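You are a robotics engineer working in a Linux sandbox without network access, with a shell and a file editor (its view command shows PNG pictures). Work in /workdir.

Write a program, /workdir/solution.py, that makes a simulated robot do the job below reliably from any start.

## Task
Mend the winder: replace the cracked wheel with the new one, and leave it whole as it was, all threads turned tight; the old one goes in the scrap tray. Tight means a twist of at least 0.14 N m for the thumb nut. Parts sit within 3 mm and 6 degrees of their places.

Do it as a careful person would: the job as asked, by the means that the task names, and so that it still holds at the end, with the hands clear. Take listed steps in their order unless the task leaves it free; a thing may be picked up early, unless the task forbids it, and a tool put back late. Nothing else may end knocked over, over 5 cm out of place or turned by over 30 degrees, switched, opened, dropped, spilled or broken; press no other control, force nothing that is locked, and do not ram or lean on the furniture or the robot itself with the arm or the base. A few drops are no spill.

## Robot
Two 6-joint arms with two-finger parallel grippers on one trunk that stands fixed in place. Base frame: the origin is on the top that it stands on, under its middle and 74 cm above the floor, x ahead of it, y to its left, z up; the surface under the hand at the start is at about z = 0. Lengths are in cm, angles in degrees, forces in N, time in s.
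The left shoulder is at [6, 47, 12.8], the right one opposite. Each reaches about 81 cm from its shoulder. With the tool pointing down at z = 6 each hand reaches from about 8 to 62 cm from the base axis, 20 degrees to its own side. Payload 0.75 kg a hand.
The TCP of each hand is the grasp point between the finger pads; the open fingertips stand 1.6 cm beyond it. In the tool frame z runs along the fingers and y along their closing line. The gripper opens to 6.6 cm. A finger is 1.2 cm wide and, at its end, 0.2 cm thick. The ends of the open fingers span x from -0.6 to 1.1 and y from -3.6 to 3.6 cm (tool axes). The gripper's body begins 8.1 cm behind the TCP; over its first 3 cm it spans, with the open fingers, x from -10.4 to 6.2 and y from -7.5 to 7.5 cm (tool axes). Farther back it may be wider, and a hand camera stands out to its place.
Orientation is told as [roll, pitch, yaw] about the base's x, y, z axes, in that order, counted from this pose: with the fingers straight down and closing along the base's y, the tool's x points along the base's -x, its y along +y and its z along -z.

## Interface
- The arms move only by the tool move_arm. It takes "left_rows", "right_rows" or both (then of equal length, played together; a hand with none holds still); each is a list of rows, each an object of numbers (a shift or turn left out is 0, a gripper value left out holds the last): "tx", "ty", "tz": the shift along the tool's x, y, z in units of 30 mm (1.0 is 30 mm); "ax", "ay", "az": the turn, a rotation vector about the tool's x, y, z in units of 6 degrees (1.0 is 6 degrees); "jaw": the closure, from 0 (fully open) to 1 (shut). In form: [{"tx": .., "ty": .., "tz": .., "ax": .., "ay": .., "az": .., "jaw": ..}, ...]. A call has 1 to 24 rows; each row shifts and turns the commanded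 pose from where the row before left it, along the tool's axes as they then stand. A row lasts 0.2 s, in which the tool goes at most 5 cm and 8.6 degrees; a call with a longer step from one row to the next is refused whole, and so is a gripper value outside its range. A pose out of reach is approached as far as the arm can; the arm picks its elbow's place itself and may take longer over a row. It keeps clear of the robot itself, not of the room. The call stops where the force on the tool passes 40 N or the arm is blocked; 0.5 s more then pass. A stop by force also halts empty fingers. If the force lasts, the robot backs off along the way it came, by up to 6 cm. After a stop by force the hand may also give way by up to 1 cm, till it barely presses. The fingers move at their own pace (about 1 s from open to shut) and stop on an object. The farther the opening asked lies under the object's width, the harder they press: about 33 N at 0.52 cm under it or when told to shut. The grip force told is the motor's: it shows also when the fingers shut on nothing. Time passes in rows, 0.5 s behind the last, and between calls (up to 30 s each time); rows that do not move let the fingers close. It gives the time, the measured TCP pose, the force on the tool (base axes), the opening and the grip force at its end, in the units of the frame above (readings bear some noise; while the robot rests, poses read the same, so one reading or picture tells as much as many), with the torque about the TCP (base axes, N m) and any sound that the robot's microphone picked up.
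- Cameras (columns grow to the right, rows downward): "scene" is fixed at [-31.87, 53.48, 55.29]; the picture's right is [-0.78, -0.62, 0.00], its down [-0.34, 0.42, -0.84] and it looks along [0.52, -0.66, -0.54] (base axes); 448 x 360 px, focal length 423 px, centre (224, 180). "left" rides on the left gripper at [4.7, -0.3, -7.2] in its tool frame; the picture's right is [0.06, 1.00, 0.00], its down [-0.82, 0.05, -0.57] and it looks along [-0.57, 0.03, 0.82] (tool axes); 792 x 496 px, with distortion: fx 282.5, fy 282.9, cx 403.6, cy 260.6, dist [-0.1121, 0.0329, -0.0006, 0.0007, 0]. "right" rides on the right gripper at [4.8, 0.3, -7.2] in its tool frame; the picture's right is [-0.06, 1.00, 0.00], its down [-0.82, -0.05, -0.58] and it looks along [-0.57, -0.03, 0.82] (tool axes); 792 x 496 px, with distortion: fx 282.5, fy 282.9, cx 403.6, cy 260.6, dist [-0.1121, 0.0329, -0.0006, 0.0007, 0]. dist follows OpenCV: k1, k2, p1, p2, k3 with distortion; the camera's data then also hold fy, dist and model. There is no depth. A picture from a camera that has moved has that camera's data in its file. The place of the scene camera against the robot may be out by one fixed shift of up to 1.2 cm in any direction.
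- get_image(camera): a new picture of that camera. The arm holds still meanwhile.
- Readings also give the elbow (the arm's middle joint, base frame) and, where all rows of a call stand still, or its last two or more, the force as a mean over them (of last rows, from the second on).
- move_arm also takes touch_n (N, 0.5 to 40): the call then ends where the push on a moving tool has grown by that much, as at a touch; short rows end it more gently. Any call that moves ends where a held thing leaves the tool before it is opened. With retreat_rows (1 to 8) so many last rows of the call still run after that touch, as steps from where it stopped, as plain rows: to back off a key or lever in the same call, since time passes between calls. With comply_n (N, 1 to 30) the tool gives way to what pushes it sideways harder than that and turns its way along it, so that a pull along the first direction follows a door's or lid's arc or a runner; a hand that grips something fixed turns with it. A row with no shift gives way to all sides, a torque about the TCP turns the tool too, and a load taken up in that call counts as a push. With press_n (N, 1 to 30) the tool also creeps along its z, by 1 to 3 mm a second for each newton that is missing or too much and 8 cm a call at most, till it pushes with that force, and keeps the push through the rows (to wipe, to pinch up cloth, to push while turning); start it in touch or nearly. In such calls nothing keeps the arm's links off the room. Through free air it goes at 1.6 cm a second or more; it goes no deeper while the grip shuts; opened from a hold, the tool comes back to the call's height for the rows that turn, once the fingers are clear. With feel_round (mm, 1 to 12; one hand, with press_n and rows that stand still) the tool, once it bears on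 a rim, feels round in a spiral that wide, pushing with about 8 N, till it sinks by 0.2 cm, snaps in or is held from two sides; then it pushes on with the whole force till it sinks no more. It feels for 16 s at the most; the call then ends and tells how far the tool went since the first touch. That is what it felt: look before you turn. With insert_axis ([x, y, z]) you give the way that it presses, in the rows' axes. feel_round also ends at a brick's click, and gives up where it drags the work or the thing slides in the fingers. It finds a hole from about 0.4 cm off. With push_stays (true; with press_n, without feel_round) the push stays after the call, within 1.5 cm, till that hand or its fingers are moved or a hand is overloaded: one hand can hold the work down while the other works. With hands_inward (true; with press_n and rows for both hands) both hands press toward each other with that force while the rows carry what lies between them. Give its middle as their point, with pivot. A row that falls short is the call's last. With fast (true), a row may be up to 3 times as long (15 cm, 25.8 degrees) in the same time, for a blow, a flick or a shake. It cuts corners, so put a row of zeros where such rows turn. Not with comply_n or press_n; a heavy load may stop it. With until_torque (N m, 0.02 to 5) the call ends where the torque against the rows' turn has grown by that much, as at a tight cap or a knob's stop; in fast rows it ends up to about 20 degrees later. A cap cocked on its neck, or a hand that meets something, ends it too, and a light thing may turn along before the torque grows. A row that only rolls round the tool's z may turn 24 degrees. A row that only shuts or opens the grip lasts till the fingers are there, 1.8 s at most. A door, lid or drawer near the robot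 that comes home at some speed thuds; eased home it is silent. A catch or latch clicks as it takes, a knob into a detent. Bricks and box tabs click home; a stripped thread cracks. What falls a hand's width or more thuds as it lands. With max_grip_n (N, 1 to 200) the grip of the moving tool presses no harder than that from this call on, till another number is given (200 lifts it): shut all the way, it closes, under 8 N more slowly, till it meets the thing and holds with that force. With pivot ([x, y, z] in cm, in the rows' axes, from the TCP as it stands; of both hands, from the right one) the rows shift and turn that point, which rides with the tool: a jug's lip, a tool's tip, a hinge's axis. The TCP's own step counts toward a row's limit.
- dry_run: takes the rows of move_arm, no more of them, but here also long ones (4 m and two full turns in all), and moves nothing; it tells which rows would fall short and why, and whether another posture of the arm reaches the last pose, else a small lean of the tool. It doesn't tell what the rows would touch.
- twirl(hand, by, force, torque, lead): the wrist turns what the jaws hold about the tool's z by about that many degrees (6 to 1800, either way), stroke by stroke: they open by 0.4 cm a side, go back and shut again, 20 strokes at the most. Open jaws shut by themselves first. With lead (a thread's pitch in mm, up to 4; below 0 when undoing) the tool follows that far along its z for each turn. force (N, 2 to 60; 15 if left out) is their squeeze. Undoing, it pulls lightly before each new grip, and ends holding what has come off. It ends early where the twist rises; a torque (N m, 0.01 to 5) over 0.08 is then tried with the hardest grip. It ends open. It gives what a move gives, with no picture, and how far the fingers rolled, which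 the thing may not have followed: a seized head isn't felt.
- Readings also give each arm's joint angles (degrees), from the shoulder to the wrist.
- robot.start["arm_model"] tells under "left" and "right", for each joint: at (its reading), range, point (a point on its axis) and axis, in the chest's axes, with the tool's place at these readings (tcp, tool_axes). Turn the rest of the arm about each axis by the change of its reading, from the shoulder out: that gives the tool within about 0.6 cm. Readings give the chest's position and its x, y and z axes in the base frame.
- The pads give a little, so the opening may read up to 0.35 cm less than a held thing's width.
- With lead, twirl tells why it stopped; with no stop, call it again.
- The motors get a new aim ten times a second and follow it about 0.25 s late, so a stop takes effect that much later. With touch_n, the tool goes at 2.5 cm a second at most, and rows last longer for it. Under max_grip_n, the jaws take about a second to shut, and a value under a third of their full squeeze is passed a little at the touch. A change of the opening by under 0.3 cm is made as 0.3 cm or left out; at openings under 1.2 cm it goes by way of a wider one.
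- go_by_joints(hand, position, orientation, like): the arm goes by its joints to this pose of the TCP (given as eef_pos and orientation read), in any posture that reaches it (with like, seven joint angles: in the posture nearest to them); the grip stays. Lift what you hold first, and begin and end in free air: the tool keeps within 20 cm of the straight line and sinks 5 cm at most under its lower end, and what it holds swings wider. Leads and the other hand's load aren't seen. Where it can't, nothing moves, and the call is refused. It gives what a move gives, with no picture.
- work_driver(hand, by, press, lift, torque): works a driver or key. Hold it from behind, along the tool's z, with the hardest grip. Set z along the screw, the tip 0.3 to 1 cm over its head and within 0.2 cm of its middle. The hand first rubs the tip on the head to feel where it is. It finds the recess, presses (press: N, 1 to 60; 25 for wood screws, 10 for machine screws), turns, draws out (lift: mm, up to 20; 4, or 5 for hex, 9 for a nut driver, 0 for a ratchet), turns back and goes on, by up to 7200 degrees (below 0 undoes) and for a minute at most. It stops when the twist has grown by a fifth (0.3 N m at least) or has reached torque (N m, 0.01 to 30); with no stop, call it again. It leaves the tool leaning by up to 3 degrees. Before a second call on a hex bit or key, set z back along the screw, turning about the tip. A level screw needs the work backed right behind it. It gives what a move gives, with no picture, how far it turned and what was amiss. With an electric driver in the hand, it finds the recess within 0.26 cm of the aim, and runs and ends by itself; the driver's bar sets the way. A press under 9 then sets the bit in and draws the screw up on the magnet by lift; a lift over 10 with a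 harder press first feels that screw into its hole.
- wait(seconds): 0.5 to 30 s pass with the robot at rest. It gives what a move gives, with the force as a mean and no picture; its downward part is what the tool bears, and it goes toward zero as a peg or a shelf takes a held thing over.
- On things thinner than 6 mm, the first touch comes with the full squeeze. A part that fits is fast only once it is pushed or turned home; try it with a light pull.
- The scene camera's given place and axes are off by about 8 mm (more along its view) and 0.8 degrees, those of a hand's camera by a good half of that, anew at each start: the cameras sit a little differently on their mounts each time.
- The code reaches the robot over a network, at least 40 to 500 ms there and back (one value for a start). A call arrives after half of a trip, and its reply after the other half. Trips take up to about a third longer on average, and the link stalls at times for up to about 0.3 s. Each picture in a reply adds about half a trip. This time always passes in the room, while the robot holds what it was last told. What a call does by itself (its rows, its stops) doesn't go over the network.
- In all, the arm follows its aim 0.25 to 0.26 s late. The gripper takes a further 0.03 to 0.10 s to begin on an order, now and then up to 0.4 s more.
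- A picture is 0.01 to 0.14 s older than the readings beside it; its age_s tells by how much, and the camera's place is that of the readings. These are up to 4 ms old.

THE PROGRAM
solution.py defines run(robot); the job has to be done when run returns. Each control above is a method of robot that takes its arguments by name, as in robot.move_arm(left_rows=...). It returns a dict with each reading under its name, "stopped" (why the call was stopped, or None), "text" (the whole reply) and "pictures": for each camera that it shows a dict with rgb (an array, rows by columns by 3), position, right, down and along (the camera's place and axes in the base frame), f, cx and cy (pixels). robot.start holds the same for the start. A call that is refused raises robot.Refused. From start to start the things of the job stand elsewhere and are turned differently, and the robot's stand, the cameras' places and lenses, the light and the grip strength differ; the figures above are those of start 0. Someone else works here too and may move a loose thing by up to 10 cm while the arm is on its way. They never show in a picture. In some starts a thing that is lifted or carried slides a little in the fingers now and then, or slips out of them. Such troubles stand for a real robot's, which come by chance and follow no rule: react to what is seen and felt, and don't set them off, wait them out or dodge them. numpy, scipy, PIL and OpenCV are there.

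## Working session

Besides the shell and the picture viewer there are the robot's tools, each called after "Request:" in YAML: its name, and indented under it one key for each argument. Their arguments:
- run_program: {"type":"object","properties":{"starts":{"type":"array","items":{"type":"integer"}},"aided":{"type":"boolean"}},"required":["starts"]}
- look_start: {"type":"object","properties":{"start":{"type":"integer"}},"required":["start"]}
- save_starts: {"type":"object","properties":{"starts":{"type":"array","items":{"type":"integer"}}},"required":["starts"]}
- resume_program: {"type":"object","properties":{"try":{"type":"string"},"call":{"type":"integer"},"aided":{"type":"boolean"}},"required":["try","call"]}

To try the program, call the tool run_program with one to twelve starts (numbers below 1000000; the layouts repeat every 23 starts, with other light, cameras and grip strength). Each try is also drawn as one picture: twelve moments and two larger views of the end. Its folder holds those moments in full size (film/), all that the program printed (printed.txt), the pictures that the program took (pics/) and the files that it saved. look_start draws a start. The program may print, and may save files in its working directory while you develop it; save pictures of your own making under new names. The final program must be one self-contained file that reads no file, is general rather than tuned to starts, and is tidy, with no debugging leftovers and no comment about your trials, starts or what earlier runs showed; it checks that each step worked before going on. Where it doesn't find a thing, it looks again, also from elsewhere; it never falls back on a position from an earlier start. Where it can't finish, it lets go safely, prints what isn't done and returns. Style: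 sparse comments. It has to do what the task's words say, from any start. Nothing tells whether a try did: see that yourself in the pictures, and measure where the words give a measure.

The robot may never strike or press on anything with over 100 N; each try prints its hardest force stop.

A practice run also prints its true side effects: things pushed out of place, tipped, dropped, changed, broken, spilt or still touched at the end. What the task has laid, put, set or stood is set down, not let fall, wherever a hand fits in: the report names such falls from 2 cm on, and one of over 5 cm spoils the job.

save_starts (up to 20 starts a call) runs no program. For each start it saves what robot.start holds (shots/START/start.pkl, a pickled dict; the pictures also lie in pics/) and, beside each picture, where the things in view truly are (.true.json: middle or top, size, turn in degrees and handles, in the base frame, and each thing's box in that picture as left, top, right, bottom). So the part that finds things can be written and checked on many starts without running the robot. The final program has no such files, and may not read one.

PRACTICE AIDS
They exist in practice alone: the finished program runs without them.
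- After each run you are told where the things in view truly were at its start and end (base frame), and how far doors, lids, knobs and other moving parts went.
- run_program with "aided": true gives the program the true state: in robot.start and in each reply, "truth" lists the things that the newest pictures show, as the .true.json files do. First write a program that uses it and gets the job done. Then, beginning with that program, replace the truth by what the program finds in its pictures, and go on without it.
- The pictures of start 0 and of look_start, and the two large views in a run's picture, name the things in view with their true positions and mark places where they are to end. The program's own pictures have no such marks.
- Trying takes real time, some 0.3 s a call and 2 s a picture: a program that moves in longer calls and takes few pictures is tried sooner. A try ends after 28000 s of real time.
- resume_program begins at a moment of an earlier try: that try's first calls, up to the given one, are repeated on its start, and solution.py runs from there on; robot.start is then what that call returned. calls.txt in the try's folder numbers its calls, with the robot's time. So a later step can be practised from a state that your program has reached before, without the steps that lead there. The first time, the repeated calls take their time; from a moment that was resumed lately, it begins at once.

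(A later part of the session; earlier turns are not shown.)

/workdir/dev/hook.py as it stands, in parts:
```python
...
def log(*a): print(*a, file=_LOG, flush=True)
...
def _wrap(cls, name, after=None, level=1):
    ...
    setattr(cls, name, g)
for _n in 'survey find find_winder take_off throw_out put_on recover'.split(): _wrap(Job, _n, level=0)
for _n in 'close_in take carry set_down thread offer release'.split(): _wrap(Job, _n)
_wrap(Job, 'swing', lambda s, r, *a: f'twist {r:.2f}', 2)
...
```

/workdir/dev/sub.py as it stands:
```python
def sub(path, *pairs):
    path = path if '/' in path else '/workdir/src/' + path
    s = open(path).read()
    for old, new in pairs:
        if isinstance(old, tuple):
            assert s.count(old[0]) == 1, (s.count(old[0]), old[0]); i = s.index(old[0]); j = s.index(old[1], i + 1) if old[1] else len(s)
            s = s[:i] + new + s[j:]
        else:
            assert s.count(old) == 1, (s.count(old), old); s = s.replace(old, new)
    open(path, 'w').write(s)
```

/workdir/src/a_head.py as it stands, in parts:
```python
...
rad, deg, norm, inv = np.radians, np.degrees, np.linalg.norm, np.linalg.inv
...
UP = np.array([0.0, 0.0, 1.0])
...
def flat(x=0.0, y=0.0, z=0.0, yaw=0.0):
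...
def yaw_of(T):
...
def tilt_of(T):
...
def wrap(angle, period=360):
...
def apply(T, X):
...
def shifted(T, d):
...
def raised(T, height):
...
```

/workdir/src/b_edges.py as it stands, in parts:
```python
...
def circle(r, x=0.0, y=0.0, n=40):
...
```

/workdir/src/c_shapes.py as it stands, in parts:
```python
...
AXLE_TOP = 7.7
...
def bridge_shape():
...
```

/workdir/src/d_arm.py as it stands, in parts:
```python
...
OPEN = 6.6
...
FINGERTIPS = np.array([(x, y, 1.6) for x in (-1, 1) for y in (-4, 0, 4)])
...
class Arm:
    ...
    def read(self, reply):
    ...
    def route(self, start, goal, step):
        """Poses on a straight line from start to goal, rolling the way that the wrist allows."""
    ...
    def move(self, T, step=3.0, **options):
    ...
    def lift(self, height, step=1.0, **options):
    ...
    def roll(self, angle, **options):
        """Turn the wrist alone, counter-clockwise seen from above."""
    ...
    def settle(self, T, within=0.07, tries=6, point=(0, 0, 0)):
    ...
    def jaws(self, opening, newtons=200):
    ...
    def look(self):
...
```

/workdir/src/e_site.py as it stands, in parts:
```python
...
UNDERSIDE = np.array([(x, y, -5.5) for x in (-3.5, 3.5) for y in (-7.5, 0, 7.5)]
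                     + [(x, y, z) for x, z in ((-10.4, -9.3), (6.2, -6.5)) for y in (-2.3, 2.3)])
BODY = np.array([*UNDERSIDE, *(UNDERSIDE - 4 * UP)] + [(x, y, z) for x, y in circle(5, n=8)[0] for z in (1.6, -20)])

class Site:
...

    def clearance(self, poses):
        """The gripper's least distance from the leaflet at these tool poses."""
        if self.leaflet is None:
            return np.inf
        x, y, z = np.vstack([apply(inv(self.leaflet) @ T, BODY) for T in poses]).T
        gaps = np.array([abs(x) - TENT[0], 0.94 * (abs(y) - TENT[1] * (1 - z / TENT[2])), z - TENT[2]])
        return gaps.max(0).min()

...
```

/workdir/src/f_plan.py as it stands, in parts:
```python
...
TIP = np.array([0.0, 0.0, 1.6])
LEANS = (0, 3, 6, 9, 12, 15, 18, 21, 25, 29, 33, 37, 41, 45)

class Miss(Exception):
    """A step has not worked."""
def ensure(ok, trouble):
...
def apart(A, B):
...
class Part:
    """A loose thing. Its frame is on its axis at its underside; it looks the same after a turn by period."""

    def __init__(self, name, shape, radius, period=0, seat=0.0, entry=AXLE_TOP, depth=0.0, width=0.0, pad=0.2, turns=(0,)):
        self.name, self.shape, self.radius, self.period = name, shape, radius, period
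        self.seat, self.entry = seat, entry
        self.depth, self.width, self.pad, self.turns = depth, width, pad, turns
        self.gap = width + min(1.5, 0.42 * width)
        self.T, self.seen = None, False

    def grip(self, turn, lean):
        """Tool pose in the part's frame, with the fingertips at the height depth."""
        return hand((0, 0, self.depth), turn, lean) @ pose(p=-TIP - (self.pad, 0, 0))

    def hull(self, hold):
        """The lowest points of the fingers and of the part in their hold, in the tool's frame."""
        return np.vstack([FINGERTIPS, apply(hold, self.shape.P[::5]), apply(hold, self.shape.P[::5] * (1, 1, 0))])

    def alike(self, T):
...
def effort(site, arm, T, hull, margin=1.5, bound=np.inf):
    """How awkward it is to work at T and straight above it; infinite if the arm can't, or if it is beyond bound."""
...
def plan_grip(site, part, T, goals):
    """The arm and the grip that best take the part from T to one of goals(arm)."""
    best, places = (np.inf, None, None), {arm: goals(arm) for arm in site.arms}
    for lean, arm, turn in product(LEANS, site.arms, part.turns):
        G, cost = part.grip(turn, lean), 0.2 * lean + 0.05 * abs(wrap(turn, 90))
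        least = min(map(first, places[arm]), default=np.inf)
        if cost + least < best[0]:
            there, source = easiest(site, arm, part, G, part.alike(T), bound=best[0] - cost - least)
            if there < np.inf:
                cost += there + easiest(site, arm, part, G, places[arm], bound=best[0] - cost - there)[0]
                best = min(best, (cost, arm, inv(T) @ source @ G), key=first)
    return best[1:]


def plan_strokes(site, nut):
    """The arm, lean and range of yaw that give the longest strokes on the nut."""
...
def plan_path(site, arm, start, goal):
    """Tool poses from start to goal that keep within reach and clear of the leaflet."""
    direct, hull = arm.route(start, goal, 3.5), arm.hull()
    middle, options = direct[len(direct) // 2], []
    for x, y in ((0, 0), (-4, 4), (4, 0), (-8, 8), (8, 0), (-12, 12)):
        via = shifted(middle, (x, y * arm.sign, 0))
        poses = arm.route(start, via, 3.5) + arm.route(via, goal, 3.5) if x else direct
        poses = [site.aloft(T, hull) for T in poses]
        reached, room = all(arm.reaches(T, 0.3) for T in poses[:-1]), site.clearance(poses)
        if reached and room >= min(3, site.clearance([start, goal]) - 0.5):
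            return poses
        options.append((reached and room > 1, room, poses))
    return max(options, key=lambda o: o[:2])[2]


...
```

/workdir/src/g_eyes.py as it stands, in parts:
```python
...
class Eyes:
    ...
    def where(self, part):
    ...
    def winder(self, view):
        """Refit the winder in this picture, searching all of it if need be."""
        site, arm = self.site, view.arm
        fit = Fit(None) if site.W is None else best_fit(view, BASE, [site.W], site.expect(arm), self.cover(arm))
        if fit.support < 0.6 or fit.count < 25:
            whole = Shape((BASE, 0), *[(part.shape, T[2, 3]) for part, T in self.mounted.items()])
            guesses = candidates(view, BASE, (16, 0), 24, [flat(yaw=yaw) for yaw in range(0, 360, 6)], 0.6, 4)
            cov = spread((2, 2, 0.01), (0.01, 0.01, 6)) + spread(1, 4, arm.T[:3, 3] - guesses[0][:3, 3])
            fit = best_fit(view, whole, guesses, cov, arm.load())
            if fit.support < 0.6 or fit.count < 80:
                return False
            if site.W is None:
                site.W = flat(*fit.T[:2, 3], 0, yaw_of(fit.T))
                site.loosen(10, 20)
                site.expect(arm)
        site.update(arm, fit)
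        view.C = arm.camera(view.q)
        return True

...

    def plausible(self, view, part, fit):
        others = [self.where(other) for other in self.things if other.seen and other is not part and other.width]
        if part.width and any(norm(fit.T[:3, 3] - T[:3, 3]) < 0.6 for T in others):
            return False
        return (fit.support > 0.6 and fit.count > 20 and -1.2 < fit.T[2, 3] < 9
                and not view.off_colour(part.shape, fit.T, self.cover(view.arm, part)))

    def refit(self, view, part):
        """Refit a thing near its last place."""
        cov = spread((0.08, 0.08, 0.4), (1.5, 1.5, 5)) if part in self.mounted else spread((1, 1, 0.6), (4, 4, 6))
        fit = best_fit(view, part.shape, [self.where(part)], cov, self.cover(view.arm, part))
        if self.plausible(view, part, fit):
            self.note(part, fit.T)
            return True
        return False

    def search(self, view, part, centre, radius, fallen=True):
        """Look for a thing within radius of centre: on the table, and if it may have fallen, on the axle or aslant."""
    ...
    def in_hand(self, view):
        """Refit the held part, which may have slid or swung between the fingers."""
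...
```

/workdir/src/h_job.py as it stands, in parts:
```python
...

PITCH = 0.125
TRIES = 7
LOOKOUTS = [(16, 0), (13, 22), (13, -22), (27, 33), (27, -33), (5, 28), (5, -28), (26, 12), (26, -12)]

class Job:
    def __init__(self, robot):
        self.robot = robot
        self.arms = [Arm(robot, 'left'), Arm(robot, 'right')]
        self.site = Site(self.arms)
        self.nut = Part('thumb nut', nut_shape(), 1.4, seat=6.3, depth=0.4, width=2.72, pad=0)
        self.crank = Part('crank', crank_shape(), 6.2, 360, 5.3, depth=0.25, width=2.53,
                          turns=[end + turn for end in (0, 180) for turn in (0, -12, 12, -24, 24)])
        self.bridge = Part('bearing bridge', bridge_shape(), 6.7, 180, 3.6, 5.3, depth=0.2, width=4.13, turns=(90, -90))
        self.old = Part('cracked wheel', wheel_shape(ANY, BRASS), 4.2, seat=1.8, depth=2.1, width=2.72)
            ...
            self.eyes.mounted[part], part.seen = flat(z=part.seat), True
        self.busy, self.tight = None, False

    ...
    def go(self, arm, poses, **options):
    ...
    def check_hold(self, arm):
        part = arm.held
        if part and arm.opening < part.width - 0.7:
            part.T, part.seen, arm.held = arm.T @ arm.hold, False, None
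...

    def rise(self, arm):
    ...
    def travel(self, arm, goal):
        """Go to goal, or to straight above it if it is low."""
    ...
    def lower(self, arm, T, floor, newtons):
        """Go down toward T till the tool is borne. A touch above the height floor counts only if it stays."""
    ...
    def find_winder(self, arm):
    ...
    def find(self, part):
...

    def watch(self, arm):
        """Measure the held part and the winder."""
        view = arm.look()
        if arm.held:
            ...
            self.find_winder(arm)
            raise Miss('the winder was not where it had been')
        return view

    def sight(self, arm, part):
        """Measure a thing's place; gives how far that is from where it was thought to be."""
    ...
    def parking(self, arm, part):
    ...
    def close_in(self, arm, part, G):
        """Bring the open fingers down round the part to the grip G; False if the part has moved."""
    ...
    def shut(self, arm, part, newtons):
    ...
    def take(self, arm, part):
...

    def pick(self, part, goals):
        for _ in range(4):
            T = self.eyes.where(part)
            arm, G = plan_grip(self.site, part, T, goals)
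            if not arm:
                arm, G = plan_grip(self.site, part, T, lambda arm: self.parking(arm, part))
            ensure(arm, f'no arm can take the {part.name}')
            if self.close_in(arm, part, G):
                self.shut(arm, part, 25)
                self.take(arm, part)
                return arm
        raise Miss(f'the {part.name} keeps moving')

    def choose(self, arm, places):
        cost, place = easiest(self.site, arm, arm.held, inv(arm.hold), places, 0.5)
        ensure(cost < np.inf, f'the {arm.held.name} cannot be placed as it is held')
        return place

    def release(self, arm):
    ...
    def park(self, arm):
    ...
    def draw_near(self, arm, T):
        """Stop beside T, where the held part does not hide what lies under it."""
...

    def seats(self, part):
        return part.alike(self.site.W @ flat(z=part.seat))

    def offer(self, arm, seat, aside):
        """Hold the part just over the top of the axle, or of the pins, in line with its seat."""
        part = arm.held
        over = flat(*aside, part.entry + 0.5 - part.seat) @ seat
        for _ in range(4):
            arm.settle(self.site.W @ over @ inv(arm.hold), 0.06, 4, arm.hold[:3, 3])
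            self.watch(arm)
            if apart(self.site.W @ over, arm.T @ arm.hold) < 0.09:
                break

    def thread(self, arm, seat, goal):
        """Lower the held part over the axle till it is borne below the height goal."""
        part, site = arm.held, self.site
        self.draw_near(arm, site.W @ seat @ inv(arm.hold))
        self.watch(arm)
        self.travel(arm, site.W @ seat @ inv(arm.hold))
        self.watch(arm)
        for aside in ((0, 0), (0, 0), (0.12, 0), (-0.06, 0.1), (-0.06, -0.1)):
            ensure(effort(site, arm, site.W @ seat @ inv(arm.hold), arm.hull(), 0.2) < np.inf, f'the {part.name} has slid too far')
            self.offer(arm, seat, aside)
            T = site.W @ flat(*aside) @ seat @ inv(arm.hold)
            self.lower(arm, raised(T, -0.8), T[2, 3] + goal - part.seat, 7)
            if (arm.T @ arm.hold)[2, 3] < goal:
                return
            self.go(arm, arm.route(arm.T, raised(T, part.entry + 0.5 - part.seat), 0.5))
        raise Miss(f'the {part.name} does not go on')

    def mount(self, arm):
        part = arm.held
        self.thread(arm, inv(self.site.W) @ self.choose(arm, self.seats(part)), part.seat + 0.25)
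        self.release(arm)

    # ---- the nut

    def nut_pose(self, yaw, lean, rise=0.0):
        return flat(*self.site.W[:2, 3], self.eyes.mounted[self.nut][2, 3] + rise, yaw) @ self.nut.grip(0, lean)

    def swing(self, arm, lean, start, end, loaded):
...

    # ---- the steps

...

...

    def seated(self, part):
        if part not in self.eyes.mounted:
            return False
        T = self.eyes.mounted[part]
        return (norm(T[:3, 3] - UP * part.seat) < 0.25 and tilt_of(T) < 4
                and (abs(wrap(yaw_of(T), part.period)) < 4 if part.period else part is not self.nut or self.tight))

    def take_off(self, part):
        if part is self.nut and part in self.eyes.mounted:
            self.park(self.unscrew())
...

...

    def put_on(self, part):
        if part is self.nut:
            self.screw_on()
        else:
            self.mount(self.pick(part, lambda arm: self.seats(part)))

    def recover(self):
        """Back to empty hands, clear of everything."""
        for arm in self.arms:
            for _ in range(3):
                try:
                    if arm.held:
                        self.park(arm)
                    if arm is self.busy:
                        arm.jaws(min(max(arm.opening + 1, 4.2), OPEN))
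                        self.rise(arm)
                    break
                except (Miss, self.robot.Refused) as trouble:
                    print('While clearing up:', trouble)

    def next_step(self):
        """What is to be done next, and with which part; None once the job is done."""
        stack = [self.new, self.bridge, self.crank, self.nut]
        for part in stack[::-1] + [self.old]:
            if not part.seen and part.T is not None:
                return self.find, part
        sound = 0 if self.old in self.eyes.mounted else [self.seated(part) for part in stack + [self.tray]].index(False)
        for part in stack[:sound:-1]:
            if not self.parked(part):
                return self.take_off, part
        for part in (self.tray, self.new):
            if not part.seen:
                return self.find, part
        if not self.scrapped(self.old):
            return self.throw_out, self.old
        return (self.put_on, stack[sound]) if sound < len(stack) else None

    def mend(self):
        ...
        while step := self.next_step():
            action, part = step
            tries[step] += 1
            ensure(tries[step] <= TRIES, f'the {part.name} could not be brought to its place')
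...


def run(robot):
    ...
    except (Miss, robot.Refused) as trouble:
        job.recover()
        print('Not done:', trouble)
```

```bash
cd /workdir; cat > dev/pull.py <<'E'
import sys,re,glob
for d in sorted(glob.glob(f'/workdir/runs/{sys.argv[1]}_*')):
    L=open(d+'/log.txt').read().split('\n'); out=[]
    for i,l in enumerate(L):
        if l.startswith('PUT_ON'): break
        if 'refit  thumb' in l and 'TRUEw' in l: z=re.search(r'True w\[([^\]]*)\].*TRUEw \[([^\]]*)\]',l); z=z and (z[1].split()[2],z[2].split()[2])
        if 'swing' in l and ' 1.0 twist' in l:
            p=lambda s:[float(x) for x in re.search(r'\] [lr] \[([^\]]*)\]',s)[1].split()]
            f=lambda s:[float(x) for x in re.search(r'F \[([^\]]*)\]',s)[1].split()]
            try:
                a,b=p(L[i-1]),p(L[i+1])
                if float(re.search(r'op (\S+)',L[i+1])[1])<3: out.append(f'{z[0]}({z[1]}) {b[2]-a[2]:.2f} F{f(L[i+1])[2]:.0f}')
            except Exception as e: pass
    print(d[-3:],' | '.join(out))
E
python3 dev/pull.py 022; python3 dev/pull.py 021
```

```text
100 6.93(6.9) 0.34 F-12 | 7.02(7.) 0.49 F-5 | 7.07(7.) 0.64 F-5
101 6.92(6.8) 0.26 F-11 | 6.97(6.9) 0.40 F-11 | 7.(6.9) 0.39 F-13 | 7.05(7.) 0.43 F-13 | 7.09(7.) 0.65 F-4
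102 6.94(6.8) 0.15 F-13 | 6.97(6.9) 0.07 F-14 | 6.97(6.9) 0.18 F-15 | 7.05(7.) 0.12 F-14 | 7.06(7.) 0.04 F-14 | 7.13(7.) 0.78 F-6
103 6.97(6.9) 0.16 F-14 | 6.99(6.9) 0.25 F-14 | 7.04(7.) 0.18 F-13 | 7.07(7.) 0.85 F-5
104 6.91(6.9) 0.13 F-16 | 7.01(7.) 0.67 F-5
105 6.94(6.9) 0.10 F-10 | 7.(7.) 0.08 F-13 | 7.02(7.) 0.09 F-13 | 7.06(7.) 0.71 F-4
106 6.91(6.9) 0.12 F-15 | 7.03(7.) 0.67 F-5
107 6.97(7.) 0.45 F-12 | 7.02(7.) 0.90 F-4
108 6.89(6.9) 0.31 F-13 | 7.(7.) 0.70 F-5
109 6.91(6.8) 0.21 F-12 | 6.93(6.8) 0.15 F-12 | 7.(6.9) 0.19 F-14 | 7.04(6.9) 0.14 F-14 | 7.09(7.) 0.20 F-14 | 7.12(7.) 0.96 F-5
110 6.92(6.9) 0.07 F-15 | 7.01(7.) 0.04 F-13 | 7.01(7.) 0.11 F-13 | 7.04(7.) 0.39 F-6 | 7.06(7.) 0.35 F-6 | 7.07(7.) 0.52 F-5 | 7.05(7.) 0.54 F-4 | 7.07(7.) 0.56 F-6
111 6.9(6.9) 0.03 F-17 | 6.99(7.) 0.75 F-5
t14 6.79(6.7) 0.25 F-13 | 6.88(6.8) 0.19 F-11 | 6.97(6.9) 0.25 F-13 | 7.06(7.) 0.61 F-5
rt2 6.79(6.7) 0.02 F-11 | 6.9(6.8) 0.02 F-14 | 6.98(6.9) 0.12 F-12 | 7.08(7.) 0.59 F-5
t20 6.84(6.8) 0.04 F-11 | 6.91(6.8) 0.17 F-11 | 6.94(6.8) 0.08 F-14 | 6.95(6.9) 0.09 F-13 | 6.99(6.9) 0.04 F-13 | 7.01(7.) 0.08 F-12 | 7.09(7.) 0.08 F-13 | 7.12(7.) 0.54 F-5
rt4 6.84(6.8) 0.18 F-13 | 6.86(6.8) 0.20 F-13 | 6.89(6.8) 0.22 F-12 | 6.89(6.8) 0.20 F-12 | 6.94(6.8) 0.16 F-11 | 6.95(6.9) 0.14 F-12 | 6.98(6.9) 0.05 F-14 | 6.99(6.9) 0.10 F-14 | 7.01(6.9) 0.16 F-16 | 7.03(7.) 0.14 F-14 | 7.05(7.) 0.07 F-12 | 7.08(7.) 0.12 F-13 | 7.1(7.) 0.82 F-4
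rt8 6.85(6.8) 0.02 F-13 | 6.96(6.9) 0.30 F-12
rt9 6.81(6.8) 0.12 F-12 | 6.83(6.8) 0.16 F-14 | 6.88(6.9) 0.03 F-14 | 6.95(6.9) 0.30 F-13
```

```bash
cd /workdir; rm -rf src_bak2; cp -r src src_bak2; cat > dev/e1.py <<'E'
exec(open('/workdir/dev/sub.py').read())
sub('e_site.py',
("""BODY = np.array([*UNDERSIDE, *(UNDERSIDE - 4 * UP)] + [(x, y, z) for x, y in circle(5, n=8)[0] for z in (1.6, -20)])""",
 """BODY = np.array([*UNDERSIDE, *(UNDERSIDE - 4 * UP)] + [(x, y, -20) for x, y in circle(5, n=8)[0]])"""),
("""    def clearance(self, poses):
        \"\"\"The gripper's least distance from the leaflet at these tool poses.\"\"\"""",
 """    def clearance(self, poses, hull=FINGERTIPS):
        \"\"\"The least distance of the gripper and the points hull from the leaflet, at these tool poses.\"\"\""""),
("apply(inv(self.leaflet) @ T, BODY)", "apply(inv(self.leaflet) @ T, np.r_[BODY, hull])"),
)
sub('f_plan.py',
("LEANS = (0, 3, 6, 9, 12, 15, 18, 21, 25, 29, 33, 37, 41, 45)", "LEANS = (0, 3, 6, 9, 12, 15, 18, 21, 25, -10, 29, 33, 37, 41, 45, -20, -30)"),
("""    \"\"\"A loose thing. Its frame is on its axis at its underside; it looks the same after a turn by period.\"\"\"

    def __init__(self, name, shape, radius, period=0, seat=0.0, entry=AXLE_TOP, depth=0.0, width=0.0, pad=0.2, turns=(0,)):
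        self.name, self.shape, self.radius, self.period = name, shape, radius, period
        self.seat, self.entry = seat, entry
""", """    \"\"\"A loose thing. Its frame is on its axis at its underside; it looks the same after a turn by period.

    On the winder it goes on at the height entry, slides down to rest and ends at seat.
    \"\"\"

    def __init__(self, name, shape, radius, period=0, seat=0.0, rest=None, entry=AXLE_TOP,
                 depth=0.0, width=0.0, pad=0.2, turns=(0,)):
        self.name, self.shape, self.radius, self.period = name, shape, radius, period
        self.seat, self.rest, self.entry = seat, rest or seat, entry
"""),
("0.2 * lean + 0.05 * abs(wrap(turn, 90))", "max(0.2 * lean, -0.5 * lean) + 0.05 * abs(wrap(turn, 90))"),
("site.clearance(poses)\n", "site.clearance(poses, hull)\n"),
("site.clearance([start, goal]) - 0.5", "site.clearance([start, goal], hull) - 0.5"),
)
sub('g_eyes.py',
("if fit.support < 0.6 or fit.count < 25:", "if fit.support < 0.6 or fit.merit < 14:"),
("""        return (fit.support > 0.6 and fit.count > 20 and -1.2 < fit.T[2, 3] < 9
""", """        return (fit.support > support and fit.count > 20 and -1.2 < fit.T[2, 3] < 9
"""),
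("def plausible(self, view, part, fit):", "def plausible(self, view, part, fit, support=0.6):"),
("""        if self.plausible(view, part, fit):
            self.note""", """        if self.plausible(view, part, fit, 0.5 if part in self.mounted else 0.6):
            self.note"""),
)
sub('h_job.py',
("""PITCH = 0.125
TRIES = 7""", """PITCH = 0.125
SHORT_TURN = 26
TRIES = 7"""),
("seat=6.3, depth=0.4", "seat=6.3, rest=7.0, depth=0.4"),
("Part('bearing bridge', bridge_shape(), 6.7, 180, 3.6, 5.3, depth", "Part('bearing bridge', bridge_shape(), 6.7, 180, 3.6, entry=5.3, depth"),
("self.busy, self.tight = None, False", "self.busy, self.tight, self.checked = None, False, False"),
("if part and arm.opening < part.width - 0.7:", "if part and (arm.opening < part.width - 0.7 or arm.squeeze < 3):"),
("""    def watch(self, arm):
        \"\"\"Measure the held part and the winder.\"\"\"""", """    def watch(self, arm, at_work=True):
        \"\"\"Measure the held part and the winder.\"\"\""""),
("""            raise Miss('the winder was not where it had been')""", """            ensure(not at_work, 'the winder was not where it had been')"""),
(("    def pick(self, part, goals):", "    def choose("), '''    def pick(self, part, goals):
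        """Take the part in a grip that suits one of goals(arm), moving it to a better place first if there is none."""
        for _ in range(5):
            T = self.eyes.where(part)
            direct, G = plan_grip(self.site, part, T, goals)
            arm, G = (direct, G) if direct else plan_grip(self.site, part, T, lambda arm: self.parking(arm, part))
            ensure(arm, f'no arm can take the {part.name}')
            if self.close_in(arm, part, G):
                self.shut(arm, part, 25)
                self.take(arm, part)
                if direct:
                    return arm
                self.park(arm)
        raise Miss(f'the {part.name} could not be picked up')

'''),
(("    def seats(self, part):", "    # ---- the steps"), '''    def seats(self, part):
        return part.alike(self.site.W @ flat(z=part.rest))

    def offer(self, arm, over):
        """Hold the part at the pose over, in the winder's frame."""
        for _ in range(4):
            arm.settle(self.site.W @ over @ inv(arm.hold), 0.06, 4, arm.hold[:3, 3])
            self.watch(arm)
            if apart(self.site.W @ over, arm.T @ arm.hold) < 0.09:
                break

    def mount(self, arm):
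        """Lower the held part over the axle, and let go once it is seen to be down."""
        part, site = arm.held, self.site
        seat, above = inv(site.W) @ self.choose(arm, self.seats(part)), part.entry + 0.5 - part.rest
        self.draw_near(arm, site.W @ seat @ inv(arm.hold))
        for _ in range(2):
            self.watch(arm, False)
            self.travel(arm, site.W @ seat @ inv(arm.hold))
        self.watch(arm)
        for aside in ((0, 0), (0, 0), (0.12, 0), (-0.06, 0.1), (-0.06, -0.1)):
            ensure(effort(site, arm, site.W @ seat @ inv(arm.hold), arm.hull(), 0.2) < np.inf, f'the {part.name} has slid too far')
            self.offer(arm, flat(*aside, above) @ seat)
            T = site.W @ flat(*aside) @ seat @ inv(arm.hold)
            self.lower(arm, raised(T, -0.8), T[2, 3] + 0.2, 7)
            self.eyes.in_hand(arm.look())
            if (arm.T @ arm.hold)[2, 3] < part.rest + 0.35:
                return self.release(arm)
            self.go(arm, arm.route(arm.T, raised(site.W @ seat @ inv(arm.hold), above), 0.5))
        raise Miss(f'the {part.name} does not go on')

    # ---- the nut

    def nut_height(self):
        return self.eyes.mounted[self.nut][2, 3] if self.nut in self.eyes.mounted else np.inf

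    def nut_pose(self, yaw, lean):
        return flat(*self.site.W[:2, 3], self.nut_height(), yaw) @ self.nut.grip(0, lean)

    def swing(self, arm, lean, start, end, free):
        """Turn the hand about the axle; gives the twist that is then read, counted along the turn."""
        if lean:
            yaws = np.linspace(start, end, int(abs(end - start) / 7) + 2)[1:]
            self.go(arm, [self.nut_pose(yaw, lean) for yaw in yaws], free=free)
        else:
            ensure(arm.roll(end - start), 'the wrist was stopped')
        return -arm.torque[2] * np.sign(end - start)

    def strokes(self, way):
        """Turn the nut on (way -1) or off (1). After each stroke, with the nut still held, yields the arm, the angle
        turned, whether the nut stood up to the hardest grip, and the pull that the joints' friction alone shows."""
        nut = self.nut
        arm, lean, *ends = plan_strokes(self.site, nut)
        start, end = ends[::way]
        ensure(self.close_in(arm, nut, inv(self.eyes.where(nut)) @ self.nut_pose(start, lean)), 'the nut has moved')
        yaws = np.linspace(start, end, 4)
        idle = [self.swing(arm, lean, a, b, True) for a, b in zip(yaws, yaws[1:])]
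        arm.lift(0.8)
        yaw, twist, turned, drag = end, way, 0, arm.force[2]
        while turned < 12 * 360:
            self.swing(arm, lean, yaw, start, True)
            self.sight(arm, nut)
            ensure(nut in self.eyes.mounted, 'the nut is not on the axle')
            ensure(apart(arm.T, self.nut_pose(start, lean)) < 0.9, 'the hand has caught on something')
            arm.settle(self.nut_pose(start, lean), 0.08, 3)
            # A light grip would walk off a nut that stands still, so near its seat it is turned firmly, bit by bit.
            firm = twist > 0.08 or way < 0 and self.nut_height() < nut.seat + 0.35
            self.shut(arm, nut, 200 if firm else 10)
            yaws = np.linspace(start, end, 2 + firm * int(abs(end - start) / SHORT_TURN))
            for before, yaw in zip(yaws, yaws[1:]):
                reading = self.swing(arm, lean, before, yaw, False)
                ensure(arm.opening > nut.width - 0.45, 'the fingers came off the nut')
                twist = reading - np.median(idle)
                if twist > 0.15:
                    break
                idle.append(reading)
            turned += max(abs(yaw - start), 180 * (twist > 0.15))
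            yield arm, abs(yaw - start), firm and twist > 0.15, drag
            arm.jaws(nut.gap)

    def comes_up(self, arm, drag):
        T = arm.T
        for newtons in (3.5, 5.5):
            arm.lift(0.8, free=False)
            if arm.force[2] < drag - newtons:
                arm.move(T, free=False)
                return False
        return True

    def unscrew(self):
        self.tight = False
        for arm, angle, stiff, drag in self.strokes(1):
            if not stiff and self.nut_height() + PITCH * angle / 360 > self.nut.rest - 0.05 and self.comes_up(arm, drag):
                self.shut(arm, self.nut, 25)
                self.take(arm, self.nut)
                return arm
        raise Miss('the nut does not come off')

    def screw_on(self, nut):
        was_stiff = False
        for arm, angle, stiff, _ in self.strokes(-1):
            if stiff and was_stiff and angle <= SHORT_TURN:
                self.tight = self.nut_height() < nut.seat + 0.4
                arm.jaws(nut.gap)
                self.go(arm, arm.route(arm.T, raised(arm.T, 3.5), 1.0))
                return self.tight or self.take_off(nut)
            was_stiff = stiff
        raise Miss('the nut does not get tight')

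'''),
(("    def seated(self, part):", "    def take_off"), '''    def seated(self, part):
        if part not in self.eyes.mounted:
            return False
        T = self.eyes.mounted[part]
        if part is self.nut:
            return self.tight
        return norm(T[:3, 3] - UP * part.seat) < 0.3 and tilt_of(T) < 5 and not (part.period and abs(wrap(yaw_of(T), part.period)) > 5)

'''),
(("    def put_on(self, part):", "    def next_step"), '''    def put_on(self, part):
        self.mount(self.pick(part, lambda arm: self.seats(part)))

    def inspect(self, part):
        """Look once more at what may have shifted since it was placed."""
        self.find_winder(self.busy)
        self.sight(self.busy, self.crank)
        self.find(part)
        self.sight(self.busy, self.tray)
        self.checked = True

    def let_go(self, arm):
        """Put the held part down on free table by feel alone."""
        part = arm.held
        for _, place in self.parking(arm, part):
            T = shifted(arm.T, place[:3, 3] - (arm.T @ arm.hold)[:3, 3])
            if effort(self.site, arm, raised(T, 1), arm.hull(), 0.2) < np.inf:
                self.travel(arm, T)
                break
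        self.lower(arm, raised(arm.T, -apply(arm.T, arm.hull())[:, 2].min() - 1.5), 0, 6)
        part.T, arm.held = arm.T @ arm.hold, None

    def recover(self):
        """Back to empty hands, clear of everything."""
        for arm in self.arms:
            for put_down in (self.park, self.park, self.let_go, self.let_go):
                try:
                    if arm.held:
                        put_down(arm)
                    if arm is self.busy:
                        arm.jaws(min(max(arm.opening + 1, 4.2), OPEN))
                        self.rise(arm)
                    break
                except (Miss, self.robot.Refused) as trouble:
                    print('While clearing up:', trouble)

'''),
("""        return (self.put_on, stack[sound]) if sound < len(stack) else None
""", """        if sound == len(stack):
            return None if self.checked else (self.inspect, self.old)
        part = stack[sound]
        return (self.screw_on if part is self.nut and self.nut_height() < part.rest + 0.4 else self.put_on), part
"""),
("""            action, part = step
""", """            (action, part), self.checked = step, False
"""),
("""        job.recover()
        print('Not done:', trouble)""", """        print('Not done:', trouble)
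        job.recover()"""),
)
E
python3 dev/e1.py && sed -i "s/'survey find find_winder take_off throw_out put_on recover'/'survey find find_winder take_off throw_out put_on screw_on inspect let_go recover'/; s/'close_in take carry set_down thread offer release'/'close_in take carry set_down mount offer release'/" dev/hook.py && cat >> dev/hook.py <<'E'
_wrap(Job, 'comes_up', lambda s, r, arm, drag: f'{r} drag {drag}', 2)
E
sh dev/mk.sh; python3 -c "import solution" ; rm -f log.txt; cat dev/t6.py; cat dev/mk.sh
```

```text
exec(open('/workdir/dev/lib2.py').read())
def survey(st):
    run=(f'017_start{st}' if st<12 else f'018_start{st}')
    r=Rb(); r.start=pickle.load(open(f'/workdir/shots/{st%23}/start.pkl','rb')); j=Job(r); s=j.site; views=[]
    for n in (1,2,3,4,6,7):
        d,v=ldv(run,n); a=j.arms[d['side']=='right']; a.q,a.mount,a.opening=d['q'],d['mount'],d['opening']; v.arm,v.q=a,a.q; v.C=a.camera(a.q); views.append(v)
        if n in (4,7): assert j.eyes.winder(v)
    for v in views: v.C=v.arm.camera(v.q)
    for v in views[3::2]: s.learn_wood(v)
    for v in views[::-1]: s.map_table(v)
    s.find_walls(); s.find_leaflet([views[k] for k in (0,1,2,4)])
    for p in (j.new,j.tray): any(j.eyes.search(v,p,(14,24*v.arm.sign),22,False) for v in views[2::2])
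    s.chart(j.eyes.outlines()); return j,views
def tint(v,S,T,others=()):
    X=apply(T,S.skin); X=X[v.exposed(X,others)]
    if len(X)<3: return np.full(2,np.nan)
    log=np.log(v.sample(v.img,v.project(X)[None])[0]+5); return np.median(log[:,:2]-log[:,1:],0)
if __name__=='__main__':
  for st in map(int,sys.argv[1:]):
    j,views=survey(st); s=j.site; t=time.time()
    cols=[tint(v,p.shape,j.eyes.where(p),j.eyes.cover(v.arm,p)) for p in (j.nut,j.crank,j.bridge) for v in views[3::2]]
    if j.new.seen: cols.append(tint(views[4 if j.new.T[1,3]<0 else 2],j.new.shape,j.new.T))
    print(st,'COL',*np.round(cols,2))
    arm,lean,f,l=plan_strokes(s,j.nut); out=[f'{st} rooms {[float(a.room) for a in j.arms]} nut {arm.side[0]}{lean} {round(l-f)}']
    for p in (j.nut,j.crank,j.bridge):
        T=j.eyes.where(p)
        if p is j.nut: G=p.grip(0,lean)
        else: arm,G=plan_grip(s,p,T,lambda a:j.parking(a,p))
        if not arm: out.append('NOGRIP '+p.name); continue
        c,U=easiest(s,arm,p,G,j.parking(arm,p),.5)
        out.append(f"{p.name[:3]} {arm.side[0]}{tilt_of(G@pose(DOWN)):.0f} c{c:.0f}")
        if U is not None: j.eyes.note(p,U)
    for p,g in ((j.old,j.tray_places),(j.new,lambda a:j.seats(j.new)),(j.bridge,lambda a:j.seats(j.bridge)),(j.crank,lambda a:j.seats(j.crank))):
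        if not p.seen or not j.tray.seen: out.append('UNSEEN'); continue
        s.chart(j.eyes.outlines()); T=j.eyes.where(p); arm,G=plan_grip(s,p,T,g)
        if not arm: out.append('VIA'); arm,G=plan_grip(s,p,T,lambda a:j.parking(a,p))
        out.append(f"{p.name[:3]} {arm.side[0]}{tilt_of(G@pose(DOWN)):.0f}" if arm else 'NONE '+p.name)
    print(' | '.join(out),f'{time.time()-t:.0f}s',flush=True)
#!/bin/bash
cd /workdir; cat src/*.py dev/hook.py "$@" > solution.py; python -m py_compile solution.py
```

```bash
cd /workdir; cat > dev/e2.py <<'E'
exec(open('/workdir/dev/sub.py').read())
sub('h_job.py',
("""        for _ in range(2):
            self.watch(arm, False)
            self.travel(arm, site.W @ seat @ inv(arm.hold))
""", """        self.watch(arm, False)
        self.travel(arm, site.W @ seat @ inv(arm.hold))
"""),
("""                return self.tight or self.take_off(nut)
""", """                if not self.tight:
                    print('The nut binds above its seat; taking it off again.')
                    self.take_off(nut)
                return
"""),
)
E
python3 dev/e2.py; sh dev/mk.sh; timeout 550 python3 dev/t6.py 0 4 9 12 17 19 2>&1 | grep -v COL
```

```text
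0 rooms [9.5, 8.5] nut l0 280 | thu l0 c10 | cra l0 c13 | bea l0 c17 | cra l0 | new r3 | bea l0 | cra l0 1s
4 rooms [8.5, 8.5] nut l21 70 | thu l21 c15 | cra l33 c22 | bea l18 c23 | cra l18 | new r25 | bea l18 | cra l33 2s
9 rooms [8.5, 10.0] nut r9 140 | thu r9 c8 | cra r3 c10 | bea l9 c13 | cra r18 | UNSEEN | bea l9 | cra r3 2s
12 rooms [5.0, 15.0] nut l0 280 | thu l0 c9 | cra l3 c11 | bea r0 c15 | cra l0 | new r0 | bea r0 | cra l3 1s
17 rooms [5.0, 13.5] nut l18 130 | thu l18 c19 | cra r18 c17 | bea l9 c18 | cra l9 | UNSEEN | bea l9 | cra r18 1s
19 rooms [9.5, 8.5] nut r0 280 | thu r0 c11 | cra r0 c13 | bea l3 c12 | cra l6 | new r0 | bea l3 | cra r0 1s
```

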